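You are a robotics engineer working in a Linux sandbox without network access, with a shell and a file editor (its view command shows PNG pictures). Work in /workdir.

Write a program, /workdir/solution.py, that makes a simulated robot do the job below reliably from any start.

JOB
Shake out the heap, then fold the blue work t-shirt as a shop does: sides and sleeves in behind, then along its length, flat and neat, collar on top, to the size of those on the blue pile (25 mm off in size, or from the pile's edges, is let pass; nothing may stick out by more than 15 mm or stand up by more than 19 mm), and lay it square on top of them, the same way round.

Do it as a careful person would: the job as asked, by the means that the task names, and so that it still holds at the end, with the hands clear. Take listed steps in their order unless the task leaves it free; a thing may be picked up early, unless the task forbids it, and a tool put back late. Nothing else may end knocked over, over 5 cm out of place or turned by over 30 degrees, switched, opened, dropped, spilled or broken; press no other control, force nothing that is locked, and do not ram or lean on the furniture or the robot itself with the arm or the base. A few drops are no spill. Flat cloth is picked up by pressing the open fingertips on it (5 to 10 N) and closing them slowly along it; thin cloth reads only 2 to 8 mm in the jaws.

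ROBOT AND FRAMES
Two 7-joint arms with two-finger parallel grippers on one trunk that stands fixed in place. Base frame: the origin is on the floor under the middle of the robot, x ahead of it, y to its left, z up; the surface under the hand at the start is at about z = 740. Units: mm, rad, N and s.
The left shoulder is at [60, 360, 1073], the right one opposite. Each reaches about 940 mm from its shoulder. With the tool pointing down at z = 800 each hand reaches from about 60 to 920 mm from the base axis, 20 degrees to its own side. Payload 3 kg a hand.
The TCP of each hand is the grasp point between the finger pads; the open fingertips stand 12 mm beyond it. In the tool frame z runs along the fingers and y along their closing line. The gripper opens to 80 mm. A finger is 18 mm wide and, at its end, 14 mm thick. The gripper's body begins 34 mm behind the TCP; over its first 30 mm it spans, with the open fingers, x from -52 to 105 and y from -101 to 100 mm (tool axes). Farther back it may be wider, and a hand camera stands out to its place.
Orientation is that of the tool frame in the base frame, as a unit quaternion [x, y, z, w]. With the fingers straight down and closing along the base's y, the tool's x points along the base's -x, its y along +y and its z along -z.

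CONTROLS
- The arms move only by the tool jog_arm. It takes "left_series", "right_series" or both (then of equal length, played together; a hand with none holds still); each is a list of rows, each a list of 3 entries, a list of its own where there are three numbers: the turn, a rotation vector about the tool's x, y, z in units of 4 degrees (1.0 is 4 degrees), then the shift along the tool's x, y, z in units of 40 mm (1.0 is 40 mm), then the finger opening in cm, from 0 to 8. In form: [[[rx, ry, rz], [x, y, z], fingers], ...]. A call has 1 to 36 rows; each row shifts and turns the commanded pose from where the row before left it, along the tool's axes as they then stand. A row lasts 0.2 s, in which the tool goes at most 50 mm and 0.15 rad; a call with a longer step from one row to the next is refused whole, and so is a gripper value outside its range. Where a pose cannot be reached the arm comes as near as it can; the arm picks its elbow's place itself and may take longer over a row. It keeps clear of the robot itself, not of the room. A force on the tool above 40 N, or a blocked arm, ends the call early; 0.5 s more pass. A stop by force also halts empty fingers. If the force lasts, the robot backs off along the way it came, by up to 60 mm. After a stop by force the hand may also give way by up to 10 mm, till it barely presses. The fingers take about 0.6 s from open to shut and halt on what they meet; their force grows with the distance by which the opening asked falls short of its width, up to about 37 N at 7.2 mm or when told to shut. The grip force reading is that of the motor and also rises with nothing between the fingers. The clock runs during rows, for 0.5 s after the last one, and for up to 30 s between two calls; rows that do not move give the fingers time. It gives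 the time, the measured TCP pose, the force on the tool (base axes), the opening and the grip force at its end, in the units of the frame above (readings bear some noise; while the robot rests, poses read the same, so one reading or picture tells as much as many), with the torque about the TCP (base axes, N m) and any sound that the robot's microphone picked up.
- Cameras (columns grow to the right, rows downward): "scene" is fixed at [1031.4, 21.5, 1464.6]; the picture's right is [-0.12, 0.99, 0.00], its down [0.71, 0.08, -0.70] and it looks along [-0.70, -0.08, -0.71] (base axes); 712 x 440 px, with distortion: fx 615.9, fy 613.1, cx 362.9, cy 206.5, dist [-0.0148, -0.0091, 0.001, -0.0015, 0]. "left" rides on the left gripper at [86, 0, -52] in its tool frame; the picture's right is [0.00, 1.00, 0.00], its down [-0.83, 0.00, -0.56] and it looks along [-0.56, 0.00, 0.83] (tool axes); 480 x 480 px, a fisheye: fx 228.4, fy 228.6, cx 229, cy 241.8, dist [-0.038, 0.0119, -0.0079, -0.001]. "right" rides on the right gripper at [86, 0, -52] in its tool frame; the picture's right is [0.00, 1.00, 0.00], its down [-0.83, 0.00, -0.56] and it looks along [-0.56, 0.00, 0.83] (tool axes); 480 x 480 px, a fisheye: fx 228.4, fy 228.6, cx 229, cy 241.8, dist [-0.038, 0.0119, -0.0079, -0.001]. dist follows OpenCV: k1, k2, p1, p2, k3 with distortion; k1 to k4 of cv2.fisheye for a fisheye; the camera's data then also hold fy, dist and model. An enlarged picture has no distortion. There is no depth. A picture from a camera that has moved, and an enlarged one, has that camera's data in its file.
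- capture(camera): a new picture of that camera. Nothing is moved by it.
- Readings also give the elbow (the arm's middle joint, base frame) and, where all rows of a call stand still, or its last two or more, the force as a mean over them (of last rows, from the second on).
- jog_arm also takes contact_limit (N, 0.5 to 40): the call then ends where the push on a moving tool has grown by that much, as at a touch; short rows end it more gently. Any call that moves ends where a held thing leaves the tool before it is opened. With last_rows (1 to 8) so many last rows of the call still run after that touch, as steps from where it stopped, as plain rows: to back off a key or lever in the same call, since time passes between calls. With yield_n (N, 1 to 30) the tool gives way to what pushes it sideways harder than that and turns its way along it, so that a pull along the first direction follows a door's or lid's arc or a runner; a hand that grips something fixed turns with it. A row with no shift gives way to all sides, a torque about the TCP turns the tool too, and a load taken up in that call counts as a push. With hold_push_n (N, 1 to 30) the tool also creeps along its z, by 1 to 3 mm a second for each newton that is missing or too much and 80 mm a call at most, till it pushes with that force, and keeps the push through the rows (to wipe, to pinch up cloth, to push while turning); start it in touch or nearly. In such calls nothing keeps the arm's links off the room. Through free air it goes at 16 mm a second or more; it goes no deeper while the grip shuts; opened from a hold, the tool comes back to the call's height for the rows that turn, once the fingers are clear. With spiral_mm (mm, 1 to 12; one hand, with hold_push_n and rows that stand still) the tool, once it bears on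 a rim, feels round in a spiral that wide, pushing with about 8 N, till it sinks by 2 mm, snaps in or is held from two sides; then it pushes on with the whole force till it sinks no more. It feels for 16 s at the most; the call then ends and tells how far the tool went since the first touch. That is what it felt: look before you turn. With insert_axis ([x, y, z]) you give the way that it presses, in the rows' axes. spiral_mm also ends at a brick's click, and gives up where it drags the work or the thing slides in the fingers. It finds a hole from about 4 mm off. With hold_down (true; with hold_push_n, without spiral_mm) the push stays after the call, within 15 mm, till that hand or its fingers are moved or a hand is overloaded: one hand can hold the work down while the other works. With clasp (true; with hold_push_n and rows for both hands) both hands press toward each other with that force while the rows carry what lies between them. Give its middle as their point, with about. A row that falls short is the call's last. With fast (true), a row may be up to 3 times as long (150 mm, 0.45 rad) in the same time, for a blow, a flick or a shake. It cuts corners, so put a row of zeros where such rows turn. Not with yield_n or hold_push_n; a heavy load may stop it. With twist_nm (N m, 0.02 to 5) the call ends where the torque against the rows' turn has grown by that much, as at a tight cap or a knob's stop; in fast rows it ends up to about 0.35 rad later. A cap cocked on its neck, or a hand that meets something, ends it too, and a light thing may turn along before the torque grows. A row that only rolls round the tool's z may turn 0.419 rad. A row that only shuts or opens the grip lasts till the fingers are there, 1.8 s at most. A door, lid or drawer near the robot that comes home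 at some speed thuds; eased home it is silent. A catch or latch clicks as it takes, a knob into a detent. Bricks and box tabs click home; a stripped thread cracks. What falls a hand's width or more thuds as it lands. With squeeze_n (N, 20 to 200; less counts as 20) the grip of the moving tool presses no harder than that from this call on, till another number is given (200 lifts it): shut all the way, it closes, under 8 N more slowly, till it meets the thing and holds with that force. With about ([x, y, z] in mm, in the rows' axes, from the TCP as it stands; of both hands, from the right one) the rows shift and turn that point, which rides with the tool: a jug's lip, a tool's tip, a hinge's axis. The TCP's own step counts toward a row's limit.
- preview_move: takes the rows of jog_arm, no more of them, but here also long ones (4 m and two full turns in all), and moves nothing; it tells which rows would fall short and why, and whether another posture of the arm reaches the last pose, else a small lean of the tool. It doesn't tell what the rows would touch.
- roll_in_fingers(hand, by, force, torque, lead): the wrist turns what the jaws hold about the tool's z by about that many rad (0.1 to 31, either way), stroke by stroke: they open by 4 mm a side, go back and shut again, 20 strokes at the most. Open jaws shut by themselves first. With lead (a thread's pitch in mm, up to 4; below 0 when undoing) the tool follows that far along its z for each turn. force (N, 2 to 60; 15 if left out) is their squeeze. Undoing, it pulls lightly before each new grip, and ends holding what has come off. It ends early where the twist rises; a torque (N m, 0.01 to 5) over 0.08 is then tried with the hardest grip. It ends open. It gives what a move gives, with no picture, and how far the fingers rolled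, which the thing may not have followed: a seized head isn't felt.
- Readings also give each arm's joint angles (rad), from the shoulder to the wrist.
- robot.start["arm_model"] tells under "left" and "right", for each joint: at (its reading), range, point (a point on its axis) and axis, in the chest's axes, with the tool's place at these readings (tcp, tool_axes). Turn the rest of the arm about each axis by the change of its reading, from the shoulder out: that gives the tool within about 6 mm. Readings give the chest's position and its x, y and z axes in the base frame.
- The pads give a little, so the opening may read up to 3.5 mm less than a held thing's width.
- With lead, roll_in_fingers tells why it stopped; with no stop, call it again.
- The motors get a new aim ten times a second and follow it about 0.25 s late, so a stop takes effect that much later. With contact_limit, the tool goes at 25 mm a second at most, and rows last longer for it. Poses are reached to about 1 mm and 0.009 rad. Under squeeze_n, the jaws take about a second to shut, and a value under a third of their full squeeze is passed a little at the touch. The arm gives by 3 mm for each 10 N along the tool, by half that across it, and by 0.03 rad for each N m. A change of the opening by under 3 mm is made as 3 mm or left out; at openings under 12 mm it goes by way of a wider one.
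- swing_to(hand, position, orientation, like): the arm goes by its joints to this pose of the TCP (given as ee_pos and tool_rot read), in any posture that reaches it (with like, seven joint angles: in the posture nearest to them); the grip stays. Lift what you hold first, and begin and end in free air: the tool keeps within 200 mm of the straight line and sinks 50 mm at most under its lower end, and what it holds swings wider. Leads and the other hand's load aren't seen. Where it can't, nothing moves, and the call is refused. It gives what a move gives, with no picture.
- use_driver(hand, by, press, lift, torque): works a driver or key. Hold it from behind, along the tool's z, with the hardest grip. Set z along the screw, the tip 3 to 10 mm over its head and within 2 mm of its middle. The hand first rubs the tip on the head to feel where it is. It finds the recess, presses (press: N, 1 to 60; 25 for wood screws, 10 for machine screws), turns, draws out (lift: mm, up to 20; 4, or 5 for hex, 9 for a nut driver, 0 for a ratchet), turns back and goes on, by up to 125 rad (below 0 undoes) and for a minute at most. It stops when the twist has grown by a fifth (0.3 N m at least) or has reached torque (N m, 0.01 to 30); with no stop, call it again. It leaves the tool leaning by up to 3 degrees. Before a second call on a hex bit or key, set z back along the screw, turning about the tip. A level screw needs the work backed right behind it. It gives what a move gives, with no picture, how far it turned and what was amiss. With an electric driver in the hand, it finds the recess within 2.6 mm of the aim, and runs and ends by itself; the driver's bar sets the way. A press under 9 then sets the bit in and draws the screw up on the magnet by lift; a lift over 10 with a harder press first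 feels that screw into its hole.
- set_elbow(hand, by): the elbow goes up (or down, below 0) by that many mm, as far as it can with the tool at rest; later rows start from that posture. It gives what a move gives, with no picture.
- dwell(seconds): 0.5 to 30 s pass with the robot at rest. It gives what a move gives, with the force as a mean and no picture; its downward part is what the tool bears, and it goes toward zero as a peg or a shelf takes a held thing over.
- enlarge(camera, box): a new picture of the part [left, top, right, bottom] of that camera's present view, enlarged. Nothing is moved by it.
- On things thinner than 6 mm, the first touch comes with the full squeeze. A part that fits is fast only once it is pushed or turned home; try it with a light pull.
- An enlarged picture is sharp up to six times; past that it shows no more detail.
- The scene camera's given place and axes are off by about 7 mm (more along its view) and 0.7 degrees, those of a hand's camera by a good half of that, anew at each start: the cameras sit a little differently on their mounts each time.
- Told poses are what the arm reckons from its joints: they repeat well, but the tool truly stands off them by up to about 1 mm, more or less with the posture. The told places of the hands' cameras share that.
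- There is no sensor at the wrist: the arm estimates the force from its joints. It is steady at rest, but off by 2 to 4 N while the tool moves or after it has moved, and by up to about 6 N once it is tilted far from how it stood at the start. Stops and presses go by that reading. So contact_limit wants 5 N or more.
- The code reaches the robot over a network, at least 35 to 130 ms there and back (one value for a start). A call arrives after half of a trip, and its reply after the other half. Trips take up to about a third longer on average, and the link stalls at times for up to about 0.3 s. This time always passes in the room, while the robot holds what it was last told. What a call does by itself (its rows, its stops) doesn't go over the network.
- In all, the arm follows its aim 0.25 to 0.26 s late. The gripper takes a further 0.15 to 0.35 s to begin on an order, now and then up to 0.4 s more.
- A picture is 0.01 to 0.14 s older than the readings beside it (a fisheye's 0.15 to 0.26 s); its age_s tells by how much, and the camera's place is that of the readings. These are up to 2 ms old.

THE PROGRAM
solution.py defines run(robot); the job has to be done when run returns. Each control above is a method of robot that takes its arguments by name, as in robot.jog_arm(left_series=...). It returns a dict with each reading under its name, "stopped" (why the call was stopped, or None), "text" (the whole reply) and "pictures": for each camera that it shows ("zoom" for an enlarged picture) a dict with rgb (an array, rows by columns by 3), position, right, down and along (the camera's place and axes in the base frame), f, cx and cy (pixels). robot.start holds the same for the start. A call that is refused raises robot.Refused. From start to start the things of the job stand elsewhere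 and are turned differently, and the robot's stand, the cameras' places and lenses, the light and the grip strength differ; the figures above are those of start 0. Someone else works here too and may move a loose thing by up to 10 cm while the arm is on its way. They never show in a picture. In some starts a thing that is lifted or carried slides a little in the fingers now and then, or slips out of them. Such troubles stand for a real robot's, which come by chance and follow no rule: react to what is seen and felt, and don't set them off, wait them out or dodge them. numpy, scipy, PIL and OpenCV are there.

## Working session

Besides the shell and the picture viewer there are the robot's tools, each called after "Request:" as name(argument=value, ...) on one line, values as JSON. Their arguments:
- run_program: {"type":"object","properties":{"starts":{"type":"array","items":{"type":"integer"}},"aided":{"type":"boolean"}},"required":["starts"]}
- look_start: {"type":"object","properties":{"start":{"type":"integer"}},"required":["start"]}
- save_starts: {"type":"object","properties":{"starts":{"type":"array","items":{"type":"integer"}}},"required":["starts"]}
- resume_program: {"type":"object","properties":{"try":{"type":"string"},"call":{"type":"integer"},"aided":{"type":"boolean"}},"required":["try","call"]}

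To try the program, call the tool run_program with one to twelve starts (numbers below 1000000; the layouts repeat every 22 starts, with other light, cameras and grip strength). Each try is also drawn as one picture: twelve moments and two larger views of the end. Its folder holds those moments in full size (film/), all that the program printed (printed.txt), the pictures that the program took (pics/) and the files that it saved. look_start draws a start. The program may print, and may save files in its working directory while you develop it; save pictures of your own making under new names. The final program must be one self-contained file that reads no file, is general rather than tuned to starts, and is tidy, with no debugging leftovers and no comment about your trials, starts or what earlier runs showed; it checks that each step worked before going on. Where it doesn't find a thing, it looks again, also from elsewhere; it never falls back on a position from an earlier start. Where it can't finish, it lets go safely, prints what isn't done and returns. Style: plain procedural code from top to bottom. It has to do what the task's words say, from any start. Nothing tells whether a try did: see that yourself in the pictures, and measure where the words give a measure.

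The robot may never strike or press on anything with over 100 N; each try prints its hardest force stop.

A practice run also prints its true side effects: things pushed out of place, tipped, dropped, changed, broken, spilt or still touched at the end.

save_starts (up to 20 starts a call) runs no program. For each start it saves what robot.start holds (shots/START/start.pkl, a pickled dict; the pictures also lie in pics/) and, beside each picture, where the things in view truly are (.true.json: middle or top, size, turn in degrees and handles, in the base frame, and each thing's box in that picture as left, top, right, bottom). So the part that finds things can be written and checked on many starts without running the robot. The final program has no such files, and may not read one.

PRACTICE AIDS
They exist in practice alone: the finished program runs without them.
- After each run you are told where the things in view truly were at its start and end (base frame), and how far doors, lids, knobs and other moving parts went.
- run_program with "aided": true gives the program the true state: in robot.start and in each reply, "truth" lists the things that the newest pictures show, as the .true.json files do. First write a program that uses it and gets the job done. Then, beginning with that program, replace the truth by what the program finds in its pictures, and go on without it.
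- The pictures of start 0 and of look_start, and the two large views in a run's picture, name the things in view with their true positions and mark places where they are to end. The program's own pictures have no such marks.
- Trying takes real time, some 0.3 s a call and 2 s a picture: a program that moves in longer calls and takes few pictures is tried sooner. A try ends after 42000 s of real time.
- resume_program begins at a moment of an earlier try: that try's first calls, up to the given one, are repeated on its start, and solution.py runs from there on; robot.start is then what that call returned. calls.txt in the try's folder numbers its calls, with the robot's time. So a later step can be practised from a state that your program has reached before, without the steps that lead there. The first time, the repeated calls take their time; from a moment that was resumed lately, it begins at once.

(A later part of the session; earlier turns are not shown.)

View /workdir/runs/006_start5/film.png

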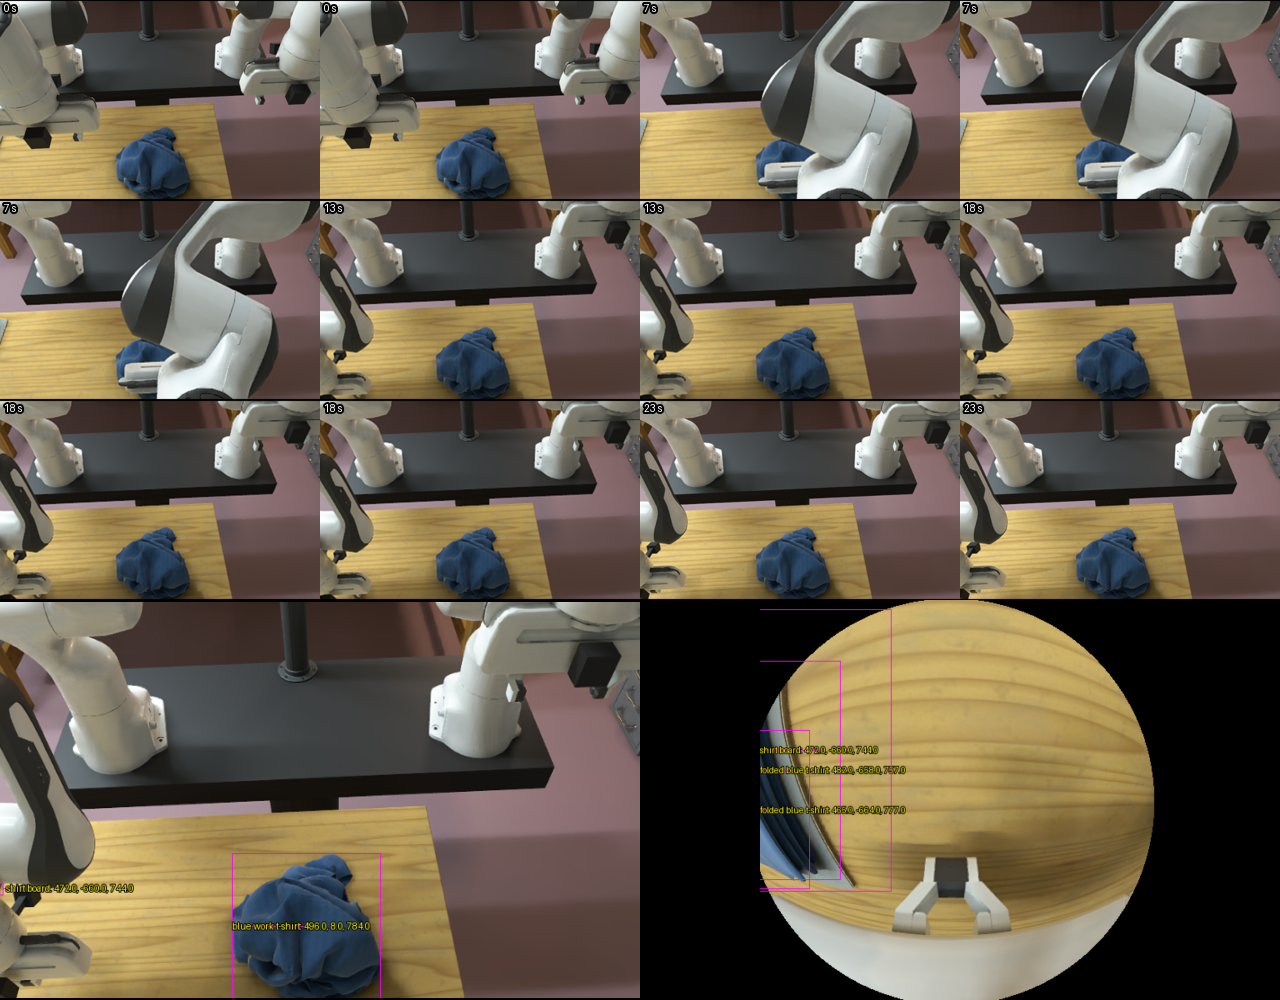

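```bash
mkdir -p /workdir/src && cd /workdir && cat > src/a_core.py <<'E'
import cv2
import numpy as np
from scipy import ndimage
from scipy.spatial.transform import Rotation, Slerp

HANDS = ("left", "right")
TIP = 12.0                       # the fingertips stand this far beyond the TCP
CAMERA_IN_TOOL = np.array([86.0, 0.0, -52.0])
MAP_X, MAP_Y, CELL = 1150.0, 500.0, 2.0     # far left corner and cell of the table map
MAP_SHAPE = (500, 800)

state = {}


class Setback(Exception):
    """A step did not work out."""


# ---------------------------------------------------------------- motion

def vec(*values):
    return np.array(values, float)


def unit(v):
    return np.asarray(v, float) / np.linalg.norm(v)


def tool(yaw=0.0, pitch=0.0, roll=0.0):
    """Fingers down, turned by yaw; pitch leans them away from the camera, roll to their left."""
    return (Rotation.from_euler("ZXY", [yaw, roll, -pitch], degrees=True)
            * Rotation.from_quat([0, 1, 0, 0]))


def measured(hand):
    reply = state["reply"]
    return np.array(reply[hand + "_ee_pos"], float), Rotation.from_quat(reply[hand + "_tool_rot"])


def width(hand):
    return state["reply"][hand + "_grip_width"]


def place(hand):
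    return state["aim"][hand][0].copy()


def begin(robot):
    state.update(robot=robot, reply=robot.start, table_z=740.0)
    state["aim"] = {h: measured(h) + (width(h) if width(h) > 15 else 0.0,) for h in HANDS}


def play(paths, **options):
    """Runs each hand through its list of (position, orientation, opening), one to a row."""
    count = max(len(path) for path in paths.values())
    paths = {h: path + [path[-1]] * (count - len(path)) for h, path in paths.items()}
    for first in range(0, count, 36):
        series = {}
        for hand, path in paths.items():
            p, r, _ = state["aim"][hand]
            rows = []
            for q, s, opening in path[first:first + 36]:
                rows.append([((r.inv() * s).as_rotvec(degrees=True) / 4).tolist(),
                             (r.inv().apply(q - p) / 40).tolist(), float(opening) / 10])
                p, r = q, s
            series[hand + "_series"] = rows
            state["aim"][hand] = (p, r, opening)
        reply = state["reply"] = state["robot"].jog_arm(**series, **options)
        dbg_reply(paths)
        arrived = not reply["stopped"]
        for hand in paths:
            p, r, opening = state["aim"][hand]
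            q, s = measured(hand)
            if reply["stopped"] or np.linalg.norm(p - q) > 16 or (r.inv() * s).magnitude() > 0.07:
                arrived = False
        if not arrived:
            for hand in paths:
                state["aim"][hand] = measured(hand) + state["aim"][hand][2:]
            return False
    return True


def move(speed=230.0, rest=0, options=None, **goals):
    """Moves the hands together through their lists of (position, orientation, opening).

    An entry that is None or left out stays as it is. The speed is in mm a second."""
    fast = speed > 240
    goals = {h: g if isinstance(g, list) else [g] for h, g in goals.items()}
    now = {h: state["aim"][h] for h in goals}
    paths = {h: [] for h in goals}
    for k in range(max(len(g) for g in goals.values())):
        then = {}
        for hand, goal in goals.items():
            given = (tuple(goal[min(k, len(goal) - 1)]) + (None, None))[:3]
            p, r, opening = (old if new is None else new for old, new in zip(now[hand], given))
            then[hand] = (np.array(p, float), r, opening)
        count = max(max(np.linalg.norm(then[h][0] - now[h][0]) / (speed * 0.2),
                        (now[h][1].inv() * then[h][1]).magnitude() / (0.3 if fast else 0.14))
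                    for h in goals)
        count = max(1, int(np.ceil(count)))
        for hand in goals:
            turn = Slerp([0, 1], Rotation.concatenate([now[hand][1], then[hand][1]]))
            for t in np.arange(1, count + 1) / count:
                paths[hand].append((now[hand][0] + t * (then[hand][0] - now[hand][0]), turn(t), then[hand][2]))
        now = then
    for hand in goals:
        paths[hand] += [paths[hand][-1]] * rest
    return play(paths, **(options or {}), **({"fast": True} if fast else {}))


def work_fingers(hands, opening, rows, rest):
    """Brings the fingers to the opening over so many rows and lets them settle."""
    paths = {}
    for hand in hands:
        p, r, start = state["aim"][hand]
        steps = list(np.linspace(start, opening, rows + 1)[1:]) + [opening] * rest
        paths[hand] = [(p + [0, 0, 0.1 * ((len(steps) - k - 1) % 2)], r, w) for k, w in enumerate(steps)]
    return play(paths)


def pinch(opening=50.0, thickness=2.0, above=70.0, speed=500.0, **spots):
    """Presses the open fingertips on the cloth at each hand's (xy, orientation) and closes them."""
    touch = state["table_z"] + TIP + thickness
    move(speed, **{h: [([*xy, touch + above], r, opening), ([*xy, touch + 22],)] for h, (xy, r) in spots.items()})
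    goals = {}
    for hand, (xy, r) in spots.items():
        error = np.clip(measured(hand)[0] - place(hand), -4, 4)
        goals[hand] = [(vec(*xy, touch + 4) - error,), (vec(*xy, touch - 3) - error,)]
    move(60, **goals)
    dbg("pressed", *spots)
    work_fingers(spots, 0.0, 5, 3)
    dbg("pinched", *spots)
    return all(width(h) > 0.5 for h in spots)


def let_go(*hands, opening=45.0, rise=90.0):
    work_fingers(hands, opening, 1, 2)
    move(200, **{h: (place(h) + [0, 0, rise],) for h in hands})


def feel_table(hand, xy):
    """Finds the height of the table by a light touch."""
    top = state["table_z"] + TIP
    move(500, **{hand: [([*xy, top + 120], tool()), ([*xy, top + 12],)]})
    for _ in range(12):
        before = state["reply"][hand + "_force"][2]
        move(15, **{hand: (place(hand) - [0, 0, 3],)})
        sunk = measured(hand)[0][2] - place(hand)[2]
        if sunk > 1.5 and state["reply"][hand + "_force"][2] > before + 2:
            state["table_z"] = measured(hand)[0][2] - TIP
            break
    move(**{hand: (place(hand) + [0, 0, 120],)})


# ---------------------------------------------------------------- pictures

def capture(camera):
    return state["robot"].capture(camera=camera)["pictures"][camera]


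def project(picture, points):
    """Pixel column and row of points in the base frame, and whether the lens takes them in."""
    d = (np.asarray(points) - picture["position"]).astype(np.float32)
    x, y, z = (d @ np.asarray(picture[axis], np.float32) for axis in ("right", "down", "along"))
    if picture.get("model") == "fisheye":
        k = [float(c) for c in picture["dist"]]
        r = np.hypot(x, y) + 1e-6
        t = np.arctan2(r, z)
        t2 = t * t
        scale, seen = t * (1 + t2 * (k[0] + t2 * (k[1] + t2 * (k[2] + t2 * k[3])))) / r, t < 1.04
    else:
        scale, seen = 1 / np.maximum(z, 1e-3), z > 0
    u = picture["cx"] + picture["f"] * scale * x
    v = picture["cy"] + picture.get("fy", picture["f"]) * scale * y
    rows, columns = picture["rgb"].shape[:2]
    return u, v, seen & (u >= 0) & (v >= 0) & (u <= columns - 1) & (v <= rows - 1)


def sample(picture, points):
    """The picture's colours at a grid of points, black where they are not seen."""
    u, v, seen = project(picture, points)
    rgb = cv2.remap(picture["rgb"], u.astype(np.float32), v.astype(np.float32), cv2.INTER_LINEAR)
    rgb[~seen] = 0
    return rgb


def map_xy():
    rows, columns = np.indices(MAP_SHAPE, dtype=np.float32)
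    return np.stack([MAP_X - CELL * rows, MAP_Y - CELL * columns], -1)


XY = map_xy()


def from_above(picture, height=3.0):
    """The picture laid onto the plane that high over the table."""
    z = np.full(MAP_SHAPE + (1,), state["table_z"] + height, np.float32)
    return sample(picture, np.concatenate([XY, z], -1))


def blueness(rgb):
    soft = cv2.GaussianBlur(rgb.astype(np.float32), (0, 0), 0.8)
    return (soft[..., 2] - soft[..., 0]) / (soft[..., 2] + soft[..., 0] + 12)


def tidy(mask, size=3):
    return ndimage.binary_fill_holes(cv2.morphologyEx(mask.astype(np.uint8), cv2.MORPH_OPEN, np.ones((size, size))))


def largest(mask):
    count, labels, stats, _ = cv2.connectedComponentsWithStats(mask.astype(np.uint8), connectivity=4)
    if count < 2:
        return np.zeros(mask.shape, bool)
    return labels == 1 + np.argmax(stats[1:, cv2.CC_STAT_AREA])


def shirt_mask(view):
    """The cells of a view from above that show the shirt."""
    return largest(tidy((blueness(view) > 0.2) & (XY[..., 1] > state["pile_left"])))


def tip_of(points, scores, depth=45.0):
    """The end of a patch of cloth that scores best, and the way that it points."""
    end = points[scores > scores.max() - 4].mean(0)
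    near = points[np.linalg.norm(points - end, axis=1) < depth]
    return end, unit(end - near.mean(0))


def yaw_towards(direction, low, high):
    """The yaw, as near as the range allows, that puts the camera on that side of the fingers."""
    yaw = np.degrees(np.arctan2(-direction[1], -direction[0]))
    middle = (low + high) / 2
    return float(np.clip((yaw - middle + 180) % 360 - 180 + middle, low, high))
E
cat > src/z_dbg.py <<'E'
import time, pickle
DBG={"t0":time.time(),"n":0}
def log(*a):
    with open("log.txt","a") as f: print(*a,file=f)
def truth():
    for t in state["reply"].get("truth", []):
        if t["name"].startswith("blue work"): DBG["truth"]=t
    return DBG.get("truth")
def ints(v): return np.round(np.asarray(v,float)).astype(int).tolist()
def dbg_reply(paths):
    r=state["reply"]; s=f"   jog t={r['time']:.1f} rows={len(next(iter(paths.values())))}"
    for h in paths:
        p,R,o=state["aim"][h]; q,Q=measured(h)
        s+=f" | {h[0]} {ints(q)} err={np.round(q-p,1).tolist()} {np.degrees((R.inv()*Q).magnitude()):.1f}deg F={ints(r[h+'_force'])} w={width(h)}"
    extra=[l for l in r["text"].split("\n") if not l.startswith(("time","left_","right_","chest","left joints","right joints"))]
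    log(s, r["stopped"] or "", *[e for e in extra if e!=r["stopped"]])
def dbg(tag,*cams, **kw):
    r=state["reply"]; t=truth()
    log(f"[{tag}] t={r['time']:.1f} wall={time.time()-DBG['t0']:.0f}", *[f"{k}={np.round(v,2).tolist() if isinstance(v,(np.ndarray,float,np.floating)) else v}" for k,v in kw.items()], *([ "own",ints(t["own_corners"]),"neck",ints(t["neck"]),"top",t["top_z"],"open",t["lies_open"]] if t else []))
    if t:
        x={k:v for k,v in t.items() if k not in ("name","own_corners","neck","top_z","lies_open","corners","centre","box")}
        if x: log("    more",x)
    for c in cams:
        if c in HANDS and tag in ("pressed",): continue
        dbg_img(tag+"_"+c, capture(c)["rgb"])
def dbg_img(tag,rgb,mask=None,pts=(),lines=()):
    im=np.ascontiguousarray(rgb[...,::-1]); DBG["n"]+=1
    px=lambda p:(int(round((MAP_Y-p[1])/CELL)),int(round((MAP_X-p[0])/CELL)))
    if mask is not None: cv2.drawContours(im,cv2.findContours(mask.astype("u1"),cv2.RETR_EXTERNAL,cv2.CHAIN_APPROX_NONE)[0],-1,(0,255,0),1)
    for p in pts: cv2.circle(im,px(p),3,(0,0,255),-1)
    for l in lines: cv2.polylines(im,[np.array([px(p) for p in l])],True,(0,255,255),1)
    cv2.imwrite(f"d{DBG['n']:02d}_{tag}.png",im)
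def variant(table):
    c=ints(state["robot"].start["truth"][0]["centre"][:2]) if "truth" in state["robot"].start else None
    return table
E
cat > t2.py <<'E'
import pickle,sys
exec(open('src/a_core.py').read()); exec(open('src/z_dbg.py').read())
state.update(table_z=740.,pile_left=-480)
ims=[]
for i in (0,1,4,5,8,11):
    d=pickle.load(open(f'runs/006_start{i}/survey.pkl','rb'))
    v=from_above(d['heap']); m=shirt_mask(v); P=XY[m]; c=P.mean(0)
    e,o=tip_of(P,np.linalg.norm(P-c,axis=1))
    print(i,c,e,o,[t['own_corners'][2] for t in d['truth'] if 'own_corners' in t], np.linalg.norm(e-c))
    cv2.circle(v,(int((MAP_Y-e[1])/2),int((MAP_X-e[0])/2)),3,(255,0,0),-1)
    w=from_above(d['pile'],47)
    ims.append(np.hstack([v[100:450,50:400],w[100:450,400:800]]))
cv2.imwrite('m.png',np.vstack([np.hstack(ims[k:k+2]) for k in (0,2,4)])[...,::-1])
E
python3 t2.py
```

```text
0 [643.01385 -26.58093] [497.33334  37.42857] [-0.94067382  0.33931223] [[513.0, 58.0, 752.0]] 159.12268
1 [530.91235  52.16104] [388.4 105.4] [-0.95973587  0.2809041 ] [[398.0, 125.0, 752.0]] 152.13205
4 [ 604.344   -146.94347] [464.81818 -68.     ] [-0.90917881  0.41640592] [[478.0, -53.0, 752.0]] 160.31071
5 [483.98495     1.0310789] [341.30435   59.913044] [-0.94308043  0.33256464] [[358.0, 71.0, 752.0]] 154.35297
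8 [666.208     78.260544] [513.75  91.75] [-0.99957723  0.02907381] [[523.0, 111.0, 752.0]] 153.05362
11 [505.54276 -70.57682] [400.48  39.68] [-0.69102818  0.72282778] [[418.0, 54.0, 752.0]] 152.29822
```

View /workdir/m.png

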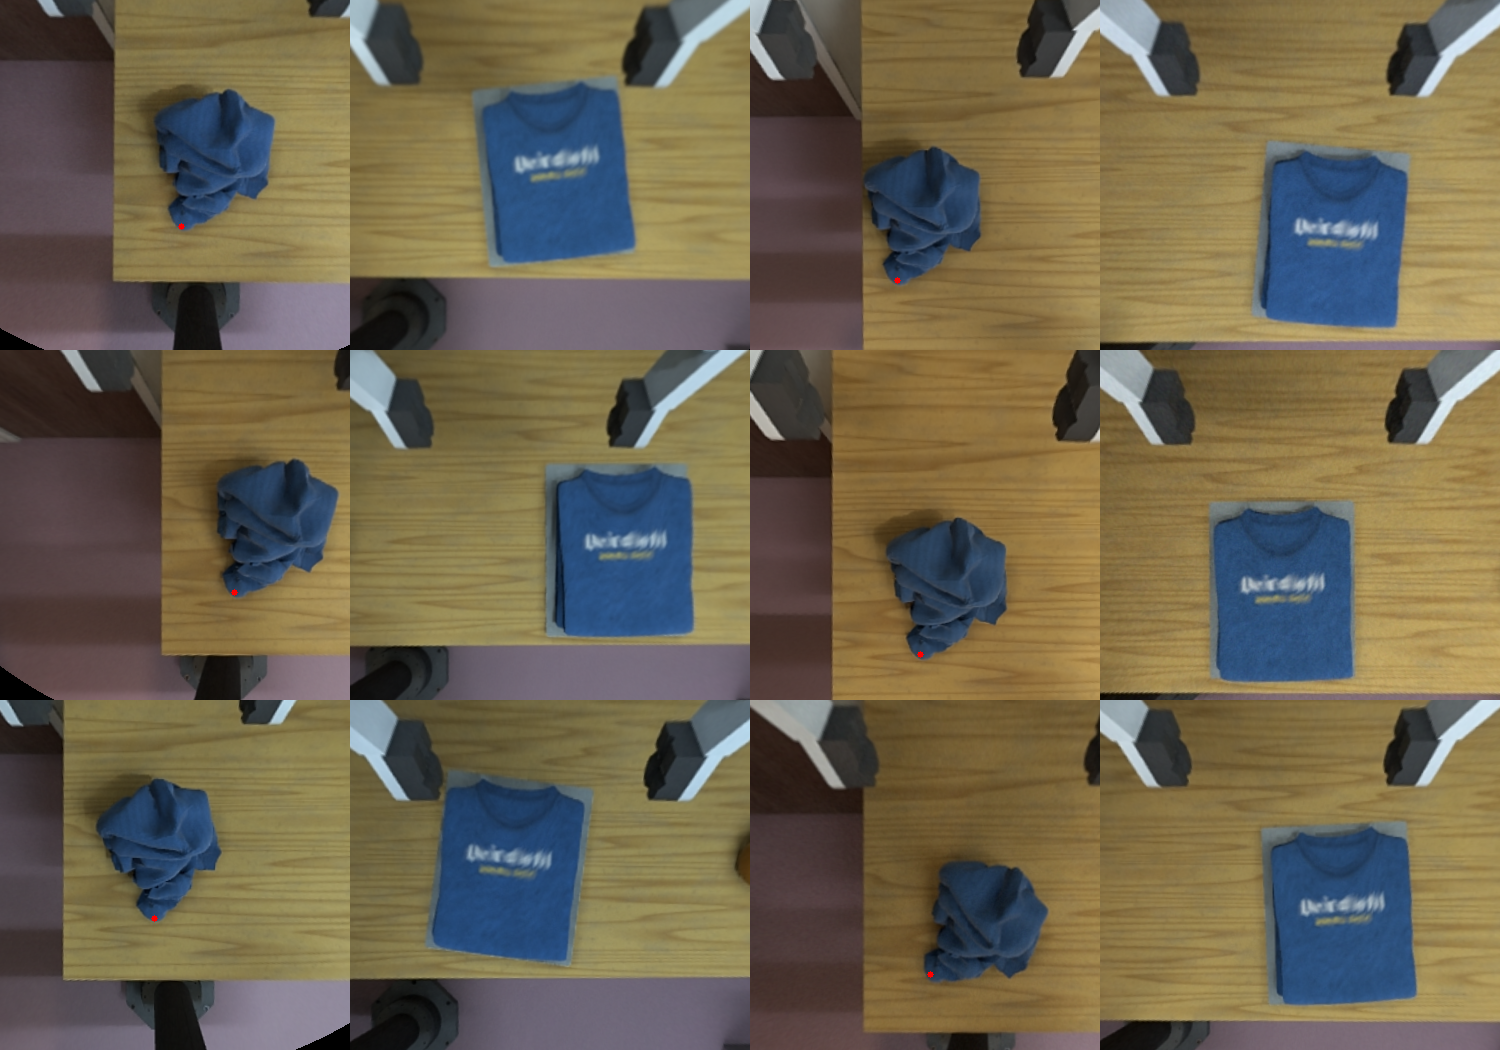

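```bash
cd /workdir && cat > src/b_survey.py <<'E'

# ---------------------------------------------------------------- the table and the pile

def wood_mask(view):
    soft = cv2.GaussianBlur(view.astype(np.float32), (0, 0), 1.0)
    return largest(tidy((soft[..., 1] - soft[..., 2]) / (soft[..., 1] + soft[..., 2] + 12) > 0.1, 5))


def survey():
    """Finds the table's near and left edges, its height, and the pile."""
    move(500, left=([480, 120, 1150], tool(0, -15), 80), right=([540, -680, 1150], tool(0, -20), 80))
    left_picture, right_picture = capture("left"), capture("right")
    wood = wood_mask(from_above(right_picture, 0))
    columns = np.nonzero((XY[0, :, 1] < -250) & (XY[0, :, 1] > -900) & wood.any(0))[0]
    state["near"] = float(np.percentile([XY[wood[:, c], c, 0].min() for c in columns], 30))
    wood = wood_mask(from_above(left_picture, 0))
    rows = np.nonzero((XY[:, 0, 0] < 900) & (XY[:, 0, 0] > state["near"] + 20) & wood.any(1))[0]
    state["left"] = float(np.percentile([XY[r, wood[r], 1].max() for r in rows], 70))
    pile = largest(tidy((blueness(from_above(right_picture, 45)) > 0.2) & (XY[..., 1] < -400)))
    state["pile_xy"] = XY[pile].mean(0)
    state["pile_left"] = float(XY[pile][:, 1].max() + 25)
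    dbg("survey", near=state["near"], left=state["left"], pile=state["pile_xy"], pile_left=state["pile_left"])
    feel_table("right", (state["near"] + 200, state["pile_left"] + 130))
    dbg("table", z=state["table_z"])
E
cat > src/c_unfold.py <<'E'

# ---------------------------------------------------------------- shaking out

def heap_tip(hand):
    """Looks down on the heap and gives its most outstanding end and the way that it points."""
    middle = vec(560, state["left"] - 170)
    for _ in range(3):
        move(500, **{hand: ([middle[0] + 30, middle[1], state["table_z"] + 380], tool(0, -15), 80)})
        view = from_above(capture(hand), 8)
        mask = shirt_mask(view)
        points = XY[mask]
        offset, middle = np.linalg.norm(points.mean(0) - middle), points.mean(0)
        if offset < 40:
            break
    end, outward = tip_of(points, np.linalg.norm(points - middle, axis=1))
    dbg_img("heap", view, mask, [end])
    return end, outward


def hanging_length(holder, watcher):
    """How far the shirt hangs below the holder's fingers, as the other hand's camera sees it."""
    picture, top = capture(watcher), measured(holder)[0]
    across = unit(np.cross(top - picture["position"], [0, 0, 1]))
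    drop, side = np.meshgrid(np.arange(0, 980, 4.0), np.arange(-260, 260, 4.0), indexing="ij")
    view = sample(picture, top + side[..., None] * across - drop[..., None] * vec(0, 0, 1))
    mask = largest(tidy(blueness(view) > 0.2))
    dbg_img("hang", view, mask)
    return float(drop[mask].max()) if mask.sum() > 500 else 0.0


def unfold(kind):
    z0, near = state["table_z"], state["near"]
    end, outward = heap_tip("left")
    move(500, right=([near + 200, -560, z0 + 380], tool(0, 0, 65)))
    pinch(60, 6, 140, left=(end - 22 * outward, tool(yaw_towards(outward, -200, 60))))
    x = near + 170
    high = [([x, 20, z0 + 350], tool(-20, 20)), ([x, 0, z0 + 700], tool(-35, 60)), ([x, 0, z0 + 920], tool(-40, 85))]
    shake = [([x, 0, z0 + 830],), ([x, 0, z0 + 920],)] * 2
    move(520, rest=2, left=high + shake)
    length = hanging_length("left", "right")
    dbg("hang", length=length)
    # lay the tail
    y = min(state["left"] - 260, -90)
    move(350, left=[([x, y - 60, z0 + length + 10], tool(-45, 75)), ([x, y + 260, z0 + length - 200], tool(-30, 50))],
         right=[(None,), ([x + 10, y - 130, z0 + 260], tool(60, -15))])
    view = from_above(capture("right"), 5)
    mask = shirt_mask(view)
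    points = XY[mask]
    end, outward = tip_of(points, -points[:, 1])
    dbg_img("tail", view, mask, [end]); dbg("tail", "scene", end=end, out=outward)
    pinch(55, 4, right=(end - 20 * outward, tool(yaw_towards(outward, 30, 150))))
    # stretch the diagonal
    span = length - 45
    y_right = -370 if kind != "ss" else state["pile_left"] + 60
    y_right = min(y_right, state["left"] - 440)
    z = z0 + 560
    x = near + 90
    move(450, rest=2, right=[([x + 60, place("right")[1] - 80, z0 + 300], tool(90)), ([x, y_right, z], tool(90, 30))],
         left=[([x + 60, y_right + span - 150, z], tool(-60, 30)), ([x, y_right + span, z], tool(-90, 30))])
    dbg("diagonal", "scene")
    move(350, right=[([x, y_right, z0 + 480],), ([x + 300, y_right, z0 + 230],)],
         left=[([x, y_right + span, z0 + 480],), ([x + 300, y_right + span, z0 + 230],)])
    dbg("third laid", "scene")
    if kind == "ss":
        free, yaw = "right", 0
        move(400, right=([x + 330, y_right + 80, z0 + 60], tool(60)))
    else:
        free, yaw = "left", 0
        move(400, left=([x + 330, state["left"] - 60, z0 + 60], tool(-60)))
    work_fingers([free], 60, 1, 2)
    move(500, **{free: [(place(free) + [0, 0, 150],), ([x + 20, y_right + (300 if free == "left" else 150), z0 + 300], tool(0, -10))]})
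    view = from_above(capture(free), 4)
    mask = shirt_mask(view)
    points = XY[mask]
    end, outward = tip_of(points, -points[:, 0])
    dbg_img("third", view, mask, [end]); dbg("third", "scene", end=end, out=outward)
    pinch(50, 3, **{free: (end - 20 * outward, tool(yaw_towards(outward, -60, 60)))})
    yc = (state["left"] + state["pile_left"]) / 2
    if kind == "ss":
        x = 800
        move(450, rest=2, left=[([600, yc + 330, z0 + 500], tool(-90, 0)), ([x, yc + 320, z0 + 580], tool(-60, 20))],
             right=[([550, yc - 200, z0 + 400], tool(45, 0)), ([x, yc - 320, z0 + 580], tool(60, 20))])
        dbg("spread", "scene")
        move(250, left=([near + 20, yc + 320, z0 + 20], tool(-90)), right=([near + 20, yc - 320, z0 + 20], tool(90)))
    else:
        y_left = min(state["left"] - 100, yc + 260)
        y_right = y_left - 495
        x = near + 60 if kind == "away" else 560
        move(450, left=[([x + 50, y_left - 80, z0 + 400], tool(0)), ([x, y_left, z0 + 760], tool(0, 45))],
             right=[([x + 150, y_right, z0 + 400], tool(90, 15)), ([x, y_right, z0 + 640], tool(60, 20))])
        move(600, rest=3, left=[([x, y_left, z0 + 680],), ([x, y_left, z0 + 760],)] * 2,
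             right=[([x, y_right, z0 + 560],), ([x, y_right, z0 + 640],)] * 2)
        dbg("spread", "scene")
        if kind == "away":
            move(250, left=[([near - 20, y_left, z0 + 640], tool(0, 30)), ([720, y_left, z0 + 140], tool(0, 15)), ([800, y_left, z0 + 20], tool(0, 10))],
                 right=[([near - 20, y_right, z0 + 520], tool(60, 10)), ([680, y_right, z0 + 30], tool(60)), ([680, y_right, z0 + 20],)])
        else:
            move(700, left=[([880, y_left, z0 + 700], tool(0, 70))], right=[([880, y_right, z0 + 580], tool(30, 50))])
            move(400, left=[([near + 60, y_left, z0 + 140], tool(0, 0)), ([near - 40, y_left, z0 + 20],)],
                 right=[([near + 90, y_right, z0 + 30], tool(60)), ([near + 80, y_right, z0 + 20],)])
    dbg("laid", "scene")
    let_go("left", "right")
    move(500, left=([450, yc + 200, z0 + 450], tool(0, -15), 80), right=([450, yc - 200, z0 + 450], tool(0, -15), 80))
    dbg("flat", "scene")
    for h in HANDS:
        view = from_above(capture(h)); dbg_img("flat_" + h, view, shirt_mask(view))
E
cat > exp.py <<'E'
def run(robot):
    begin(robot)
    c=ints(truth()["centre"][:2])
    kind={649:"away",536:"away",613:"toward",585:"toward",607:"ss",496:"ss"}[c[0]]
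    survey()
    unfold(kind)
E
cat > build.sh <<'E'
#!/bin/bash
cat src/[a-x]_*.py src/z_dbg.py exp.py > solution.py && python3 -m py_compile solution.py && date
E
chmod +x build.sh
cat > fake.py <<'E'
"""Kinematic stand-in for the robot: checks rows and reach offline."""
import numpy as np, pickle, kin
from scipy.spatial.transform import Rotation as Rot
class Fake:
    class Refused(Exception): pass
    def __init__(s, start=0):
        s.start=pickle.load(open(f'/workdir/shots/{start}/start.pkl','rb')); s.t=0
        s.q={h:np.array(s.start[h+'_joint angles']) for h in ('left','right')}
        s.cmd={h:(np.array(s.start[h+'_ee_pos']),Rot.from_quat(s.start[h+'_tool_rot'])) for h in s.q}; s.w={h:80 for h in s.q}
    def reply(s):
        r={'stopped':None,'text':'','time':s.t,'pictures':s.start['pictures']}
        for h in s.q:
            p,R,_,_=kin.fk(h,s.q[h]); r[h+'_ee_pos']=p; r[h+'_tool_rot']=Rot.from_matrix(R).as_quat(); r[h+'_force']=[0,0,0]; r[h+'_grip_width']=max(s.w[h],3); r[h+'_joint angles']=s.q[h]
        return r
    def jog_arm(s, left_series=None, right_series=None, fast=False, **kw):
        n=len(left_series or right_series); s.t+=0.5+0.2*n; worst={}; gap=1e9
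        for k in range(n):
            for h,rows in (('left',left_series),('right',right_series)):
                if not rows: continue
                t,d,g=rows[k]; assert np.linalg.norm(d)*40<=(150 if fast else 50)+1e-6 and np.radians(np.linalg.norm(t)*4)<=(0.45 if fast else 0.15)+1e-6 and 0<=g<=8,(rows[k])
                p,R=s.cmd[h]; p=p+R.apply(np.array(d)*40); R=R*Rot.from_rotvec(np.array(t)*4,degrees=True); s.cmd[h]=(p,R); s.w[h]=g*10
                s.q[h],e,a=kin.ik(h,p,R,s.q[h],25)
                if e+3*a>max(4,worst.get(h,[0])[0]): worst[h]=(e+3*a,k,n,np.round(p),round(e),round(a),np.round(s.q[h],2))
            P={}
            for h in s.q:
                t,R,pts,_=kin.fk(h,s.q[h]); body=[t-R[:,2]*65+R[:,1]*y for y in (-70,0,70)]+[t-R[:,2]*52+R[:,0]*70]
                P[h]=np.vstack([np.linspace(pts[3],pts[4],6),np.linspace(pts[4],pts[6],2),np.linspace(pts[6],t-R[:,2]*65,3),body])
            gap=min(gap,np.linalg.norm(P['left'][:,None]-P['right'][None],axis=2).min())
        for h,v in worst.items(): print('  SHORT',f't={s.t:.1f}',h,*v[1:])
        if gap<150: print('  CLOSE',f't={s.t:.1f}',round(gap),np.round(s.cmd['left'][0]),np.round(s.cmd['right'][0]))
        return s.reply()
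    def capture(s,camera): return s.reply()
E
./build.sh; cat > t3.py <<'E'
import os; exec(open('solution.py').read()); from fake import Fake
os.makedirs('/tmp/x',exist_ok=True); os.chdir('/tmp/x')
for near,left,pl in ((385,195,-530),(350,70,-660),(265,230,-500)):
  for kind in ("away","toward","ss"):
    print(near,left,kind); begin(Fake()); state.update(near=near,left=left,pile_left=pl)
    tips=iter([(vec(near+110,left-150),vec(-.94,.34)),(vec(near+170,min(left-260,-90)),vec(0,-1)),(vec(near+130,(-100 if kind!='ss' else pl+330)),vec(-1,0))])
    tip_of=lambda *a: next(tips); heap_tip=lambda h: next(tips); hanging_length=lambda *a:770
    unfold(kind); print('  time',state['reply']['time'])
E
python3 t3.py
```

```text
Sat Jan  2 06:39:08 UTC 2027
385 195 away
  time 42.30000000000001
385 195 toward
  SHORT t=35.4 left 2 3 [ 880.   92. 1440.] 20 1 [ 0.48  0.95 -0.72  0.27  0.26  0.81  0.36]
  SHORT t=38.1 left 10 11 [364.  85. 771.] 247 34 [ 0.81  1.73 -1.58  0.1   1.56  2.01  0.71]
  SHORT t=39.2 left 1 3 [364.  85. 771.] 247 34 [ 0.81  1.73 -1.58  0.1   1.56  2.01  0.71]
  SHORT t=40.3 left 2 3 [327. 119. 845.] 285 39 [ 0.8   1.6  -1.6   0.1   1.56  2.23  0.7 ]
  SHORT t=41.6 left 2 4 [156. 297. 985.] 516 47 [ 0.26  0.8  -1.4   0.1   1.45  2.87  0.07]
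  time 41.60000000000001
385 195 ss
  SHORT t=32.6 left 9 11 [ 800.  152. 1320.] 41 1 [ 0.18  0.78  0.06  0.38  0.2   1.72 -0.76]
  SHORT t=32.6 right 8 11 [ 800. -488. 1320.] 61 2 [-0.06  0.69 -0.63  0.61  0.79  1.87 -1.37]
  SHORT t=35.7 right 12 13 [ 441. -486.  795.] 250 36 [-0.26  1.7  -1.58  0.1   1.57  2.08 -1.93]
  SHORT t=36.8 right 1 3 [ 441. -486.  795.] 250 36 [-0.26  1.7  -1.58  0.1   1.57  2.08 -1.93]
  SHORT t=37.9 right 2 3 [ 392. -470.  869.] 291 39 [-0.26  1.55 -1.61  0.1   1.57  2.3  -1.94]
  SHORT t=39.6 right 3 6 [ 159. -312.  917.] 506 57 [ 0.97  1.36 -1.95  0.1   1.43  2.65  0.06]
  CLOSE t=39.6 29 [ 450.   33. 1190.] [  42. -233.  941.]
  time 39.600000000000016
350 70 away
  SHORT t=39.4 left 18 19 [800. -35. 760.] 13 0 [ 0.71  1.46 -0.56  0.61  0.54  1.01  0.4 ]
  SHORT t=40.5 left 0 3 [800. -35. 760.] 13 0 [ 0.56  1.58 -0.3   0.31  0.23  1.11  0.5 ]
  SHORT t=41.6 left 0 3 [800. -35. 790.] 9 0 [ 0.54  1.41 -0.1   0.54  0.01  1.05  0.52]
  time 43.10000000000001
350 70 toward
  SHORT t=36.2 left 2 3 [ 880.  -35. 1440.] 74 4 [ 0.65  0.96 -0.73  0.34  0.15  0.82  0.5 ]
  SHORT t=36.2 right 2 3 [ 880. -530. 1320.] 15 0 [-0.31  0.75 -0.03  0.63  0.68  1.18 -0.92]
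  SHORT t=38.9 left 0 11 [ 835.  -39. 1381.] 25 1 [ 0.82  0.83 -0.73  0.64  0.05  0.8   0.54]
  time 42.400000000000006
350 70 ss
  SHORT t=33.2 left 10 11 [ 800.   25. 1320.] 69 3 [ 0.31  0.82  0.24  0.38 -0.01  1.64 -0.57]
  SHORT t=33.2 right 9 11 [ 800. -615. 1320.] 94 5 [ 2.55 -0.84 -2.53  0.42 -0.15  1.83 -1.2 ]
  SHORT t=36.3 left 0 13 [ 770.   24. 1281.] 31 1 [ 0.25  0.68  0.31  0.68 -0.03  1.52 -0.61]
  SHORT t=36.3 right 0 13 [ 772. -618. 1282.] 58 3 [ 2.53 -0.85 -2.53  0.42 -0.16  1.85 -1.3 ]
  time 40.20000000000002
265 230 away
  time 42.70000000000001
265 230 toward
  SHORT t=35.8 left 2 3 [ 880.  125. 1440.] 49 4 [ 2.86 -0.88 -1.76  0.81 -1.68  0.89  0.78]
  time 42.2
265 230 ss
  SHORT t=32.6 left 9 11 [ 800.  185. 1320.] 27 5 [ 2.86 -0.87 -1.83  0.6  -0.73  1.65 -0.59]
  SHORT t=32.6 right 8 11 [ 800. -455. 1320.] 51 1 [-0.02  0.64 -0.48  0.68  0.65  1.79 -1.31]
  SHORT t=36.1 right 0 15 [ 768. -455. 1285.] 5 0 [-0.34  0.68  0.28  0.59  0.13  1.77 -1.18]
  time 40.000000000000014
```

```bash
cd /workdir && python3 - <<'E'
s=open('src/c_unfold.py').read()
s=s.replace("x = 800\n","x = 760\n").replace("z0 + 580], tool(-60, 20))","z0 + 580], tool(-70, 10, 45))").replace("z0 + 580], tool(60, 20))","z0 + 580], tool(70, 10, -45))")
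s=s.replace("[880, y_left, z0 + 700], tool(0, 70)","[790, y_left, z0 + 700], tool(-15, 70)").replace("[880, y_right, z0 + 580], tool(30, 50)","[790, y_right, z0 + 580], tool(30, 45, -20)").replace('else 560','else 470')
s=s.replace("[800, y_left, z0 + 20], tool(0, 10)","[780, y_left, z0 + 20], tool(0, 12)").replace("[680, y_right","[660, y_right")
open('src/c_unfold.py','w').write(s)
E
./build.sh; python3 t3.py
```

```text
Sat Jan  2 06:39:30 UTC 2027
385 195 away
  time 42.30000000000001
385 195 toward
  time 41.60000000000001
385 195 ss
  time 39.80000000000001
350 70 away
  time 43.10000000000001
350 70 toward
  time 42.400000000000006
350 70 ss
  time 40.40000000000001
265 230 away
  time 42.70000000000001
265 230 toward
  time 42.20000000000001
265 230 ss
  SHORT t=38.3 right 2 3 [ 285. -455.  850.] 9 1 [ 0.58 -1.4  -1.6   3.04 -1.57  1.41 -1.1 ]
  time 40.000000000000014
```

Request:
run_program(starts=[0,1,2,3,6,5], aided=true)

```text
start 0: the program ran to its end; ended at 92 s after 52 calls; force stops 0; side effects: none; picture: runs/007_start0/film.png
truly, at the start (base frame, mm): blue work t-shirt middle [649.0, -9.0, 784.0], its own corners (two of the hem, then the upper outer ends) [[631.0, 84.0, 744.0], [669.0, -18.0, 742.0], [513.0, 58.0, 752.0], [702.0, 65.0, 741.0]], the middle of its top edge [628.0, -123.0, 744.0], 12% lying open
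truly, at the end (base frame, mm): blue work t-shirt middle [586.0, -131.0, 750.0], its own corners (two of the hem, then the upper outer ends) [[701.0, -377.0, 748.0], [489.0, -448.0, 743.0], [423.0, -70.0, 741.0], [781.0, 80.0, 756.0]], the middle of its top edge [563.0, 57.0, 761.0], 54% lying open

start 1: the program ran to its end; ended at 80 s after 52 calls; force stops 0; side effects: none; picture: runs/007_start1/film.png
truly, at the start (base frame, mm): blue work t-shirt middle [536.0, 62.0, 784.0], its own corners (two of the hem, then the upper outer ends) [[516.0, 155.0, 744.0], [557.0, 54.0, 742.0], [398.0, 125.0, 752.0], [588.0, 139.0, 741.0]], the middle of its top edge [519.0, -52.0, 744.0], 12% lying open
truly, at the end (base frame, mm): blue work t-shirt middle [372.0, -408.0, 761.0], its own corners (two of the hem, then the upper outer ends) [[692.0, -461.0, 743.0], [300.0, -379.0, 785.0], [522.0, -439.0, 741.0], [308.0, -426.0, 756.0]], the middle of its top edge [236.0, -316.0, 731.0], 20% lying open

start 2: the program ran to its end; ended at 76 s after 53 calls; force stops 1, the hardest at 40 N; side effects: none; picture: runs/007_start2/film.png
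truly, at the start (base frame, mm): blue work t-shirt middle [613.0, 98.0, 784.0], its own corners (two of the hem, then the upper outer ends) [[568.0, 182.0, 744.0], [635.0, 96.0, 742.0], [463.0, 120.0, 752.0], [641.0, 185.0, 741.0]], the middle of its top edge [629.0, -17.0, 744.0], 12% lying open
truly, at the end (base frame, mm): blue work t-shirt middle [560.0, -184.0, 752.0], its own corners (two of the hem, then the upper outer ends) [[448.0, -377.0, 742.0], [747.0, -452.0, 742.0], [810.0, -58.0, 752.0], [320.0, -184.0, 706.0]], the middle of its top edge [568.0, 49.0, 742.0], 53% lying open

start 3: the program ran to its end; ended at 78 s after 53 calls; force stops 0; side effects: none; picture: runs/007_start3/film.png
truly, at the start (base frame, mm): blue work t-shirt middle [585.0, 31.0, 784.0], its own corners (two of the hem, then the upper outer ends) [[567.0, 124.0, 744.0], [605.0, 22.0, 742.0], [449.0, 98.0, 752.0], [638.0, 105.0, 741.0]], the middle of its top edge [564.0, -83.0, 744.0], 12% lying open
truly, at the end (base frame, mm): blue work t-shirt middle [694.0, -358.0, 759.0], its own corners (two of the hem, then the upper outer ends) [[391.0, -398.0, 742.0], [689.0, -422.0, 742.0], [881.0, -244.0, 743.0], [709.0, -395.0, 741.0]], the middle of its top edge [885.0, -394.0, 754.0], 26% lying open

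start 6: the program ran to its end; ended at 64 s after 51 calls; force stops 0; side effects: none; picture: runs/007_start6/film.png
truly, at the start (base frame, mm): blue work t-shirt middle [607.0, -18.0, 784.0], its own corners (two of the hem, then the upper outer ends) [[615.0, 77.0, 744.0], [624.0, -32.0, 742.0], [494.0, 84.0, 752.0], [678.0, 39.0, 741.0]], the middle of its top edge [556.0, -122.0, 744.0], 12% lying open
truly, at the end (base frame, mm): blue work t-shirt middle [506.0, -195.0, 748.0], its own corners (two of the hem, then the upper outer ends) [[725.0, -412.0, 742.0], [756.0, 37.0, 741.0], [360.0, 129.0, 751.0], [346.0, -539.0, 748.0]], the middle of its top edge [440.0, -184.0, 742.0], 66% lying open

start 5: the program ran to its end; ended at 83 s after 53 calls; force stops 0; side effects: none; picture: runs/007_start5/film.png
truly, at the start (base frame, mm): blue work t-shirt middle [496.0, 8.0, 784.0], its own corners (two of the hem, then the upper outer ends) [[475.0, 101.0, 744.0], [517.0, 0.0, 742.0], [358.0, 71.0, 752.0], [547.0, 84.0, 741.0]], the middle of its top edge [479.0, -106.0, 744.0], 12% lying open
truly, at the end (base frame, mm): blue work t-shirt middle [448.0, -48.0, 746.0], its own corners (two of the hem, then the upper outer ends) [[753.0, -282.0, 742.0], [749.0, 166.0, 742.0], [304.0, 270.0, 704.0], [312.0, -378.0, 741.0]], the middle of its top edge [371.0, -36.0, 742.0], 74% lying open
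```

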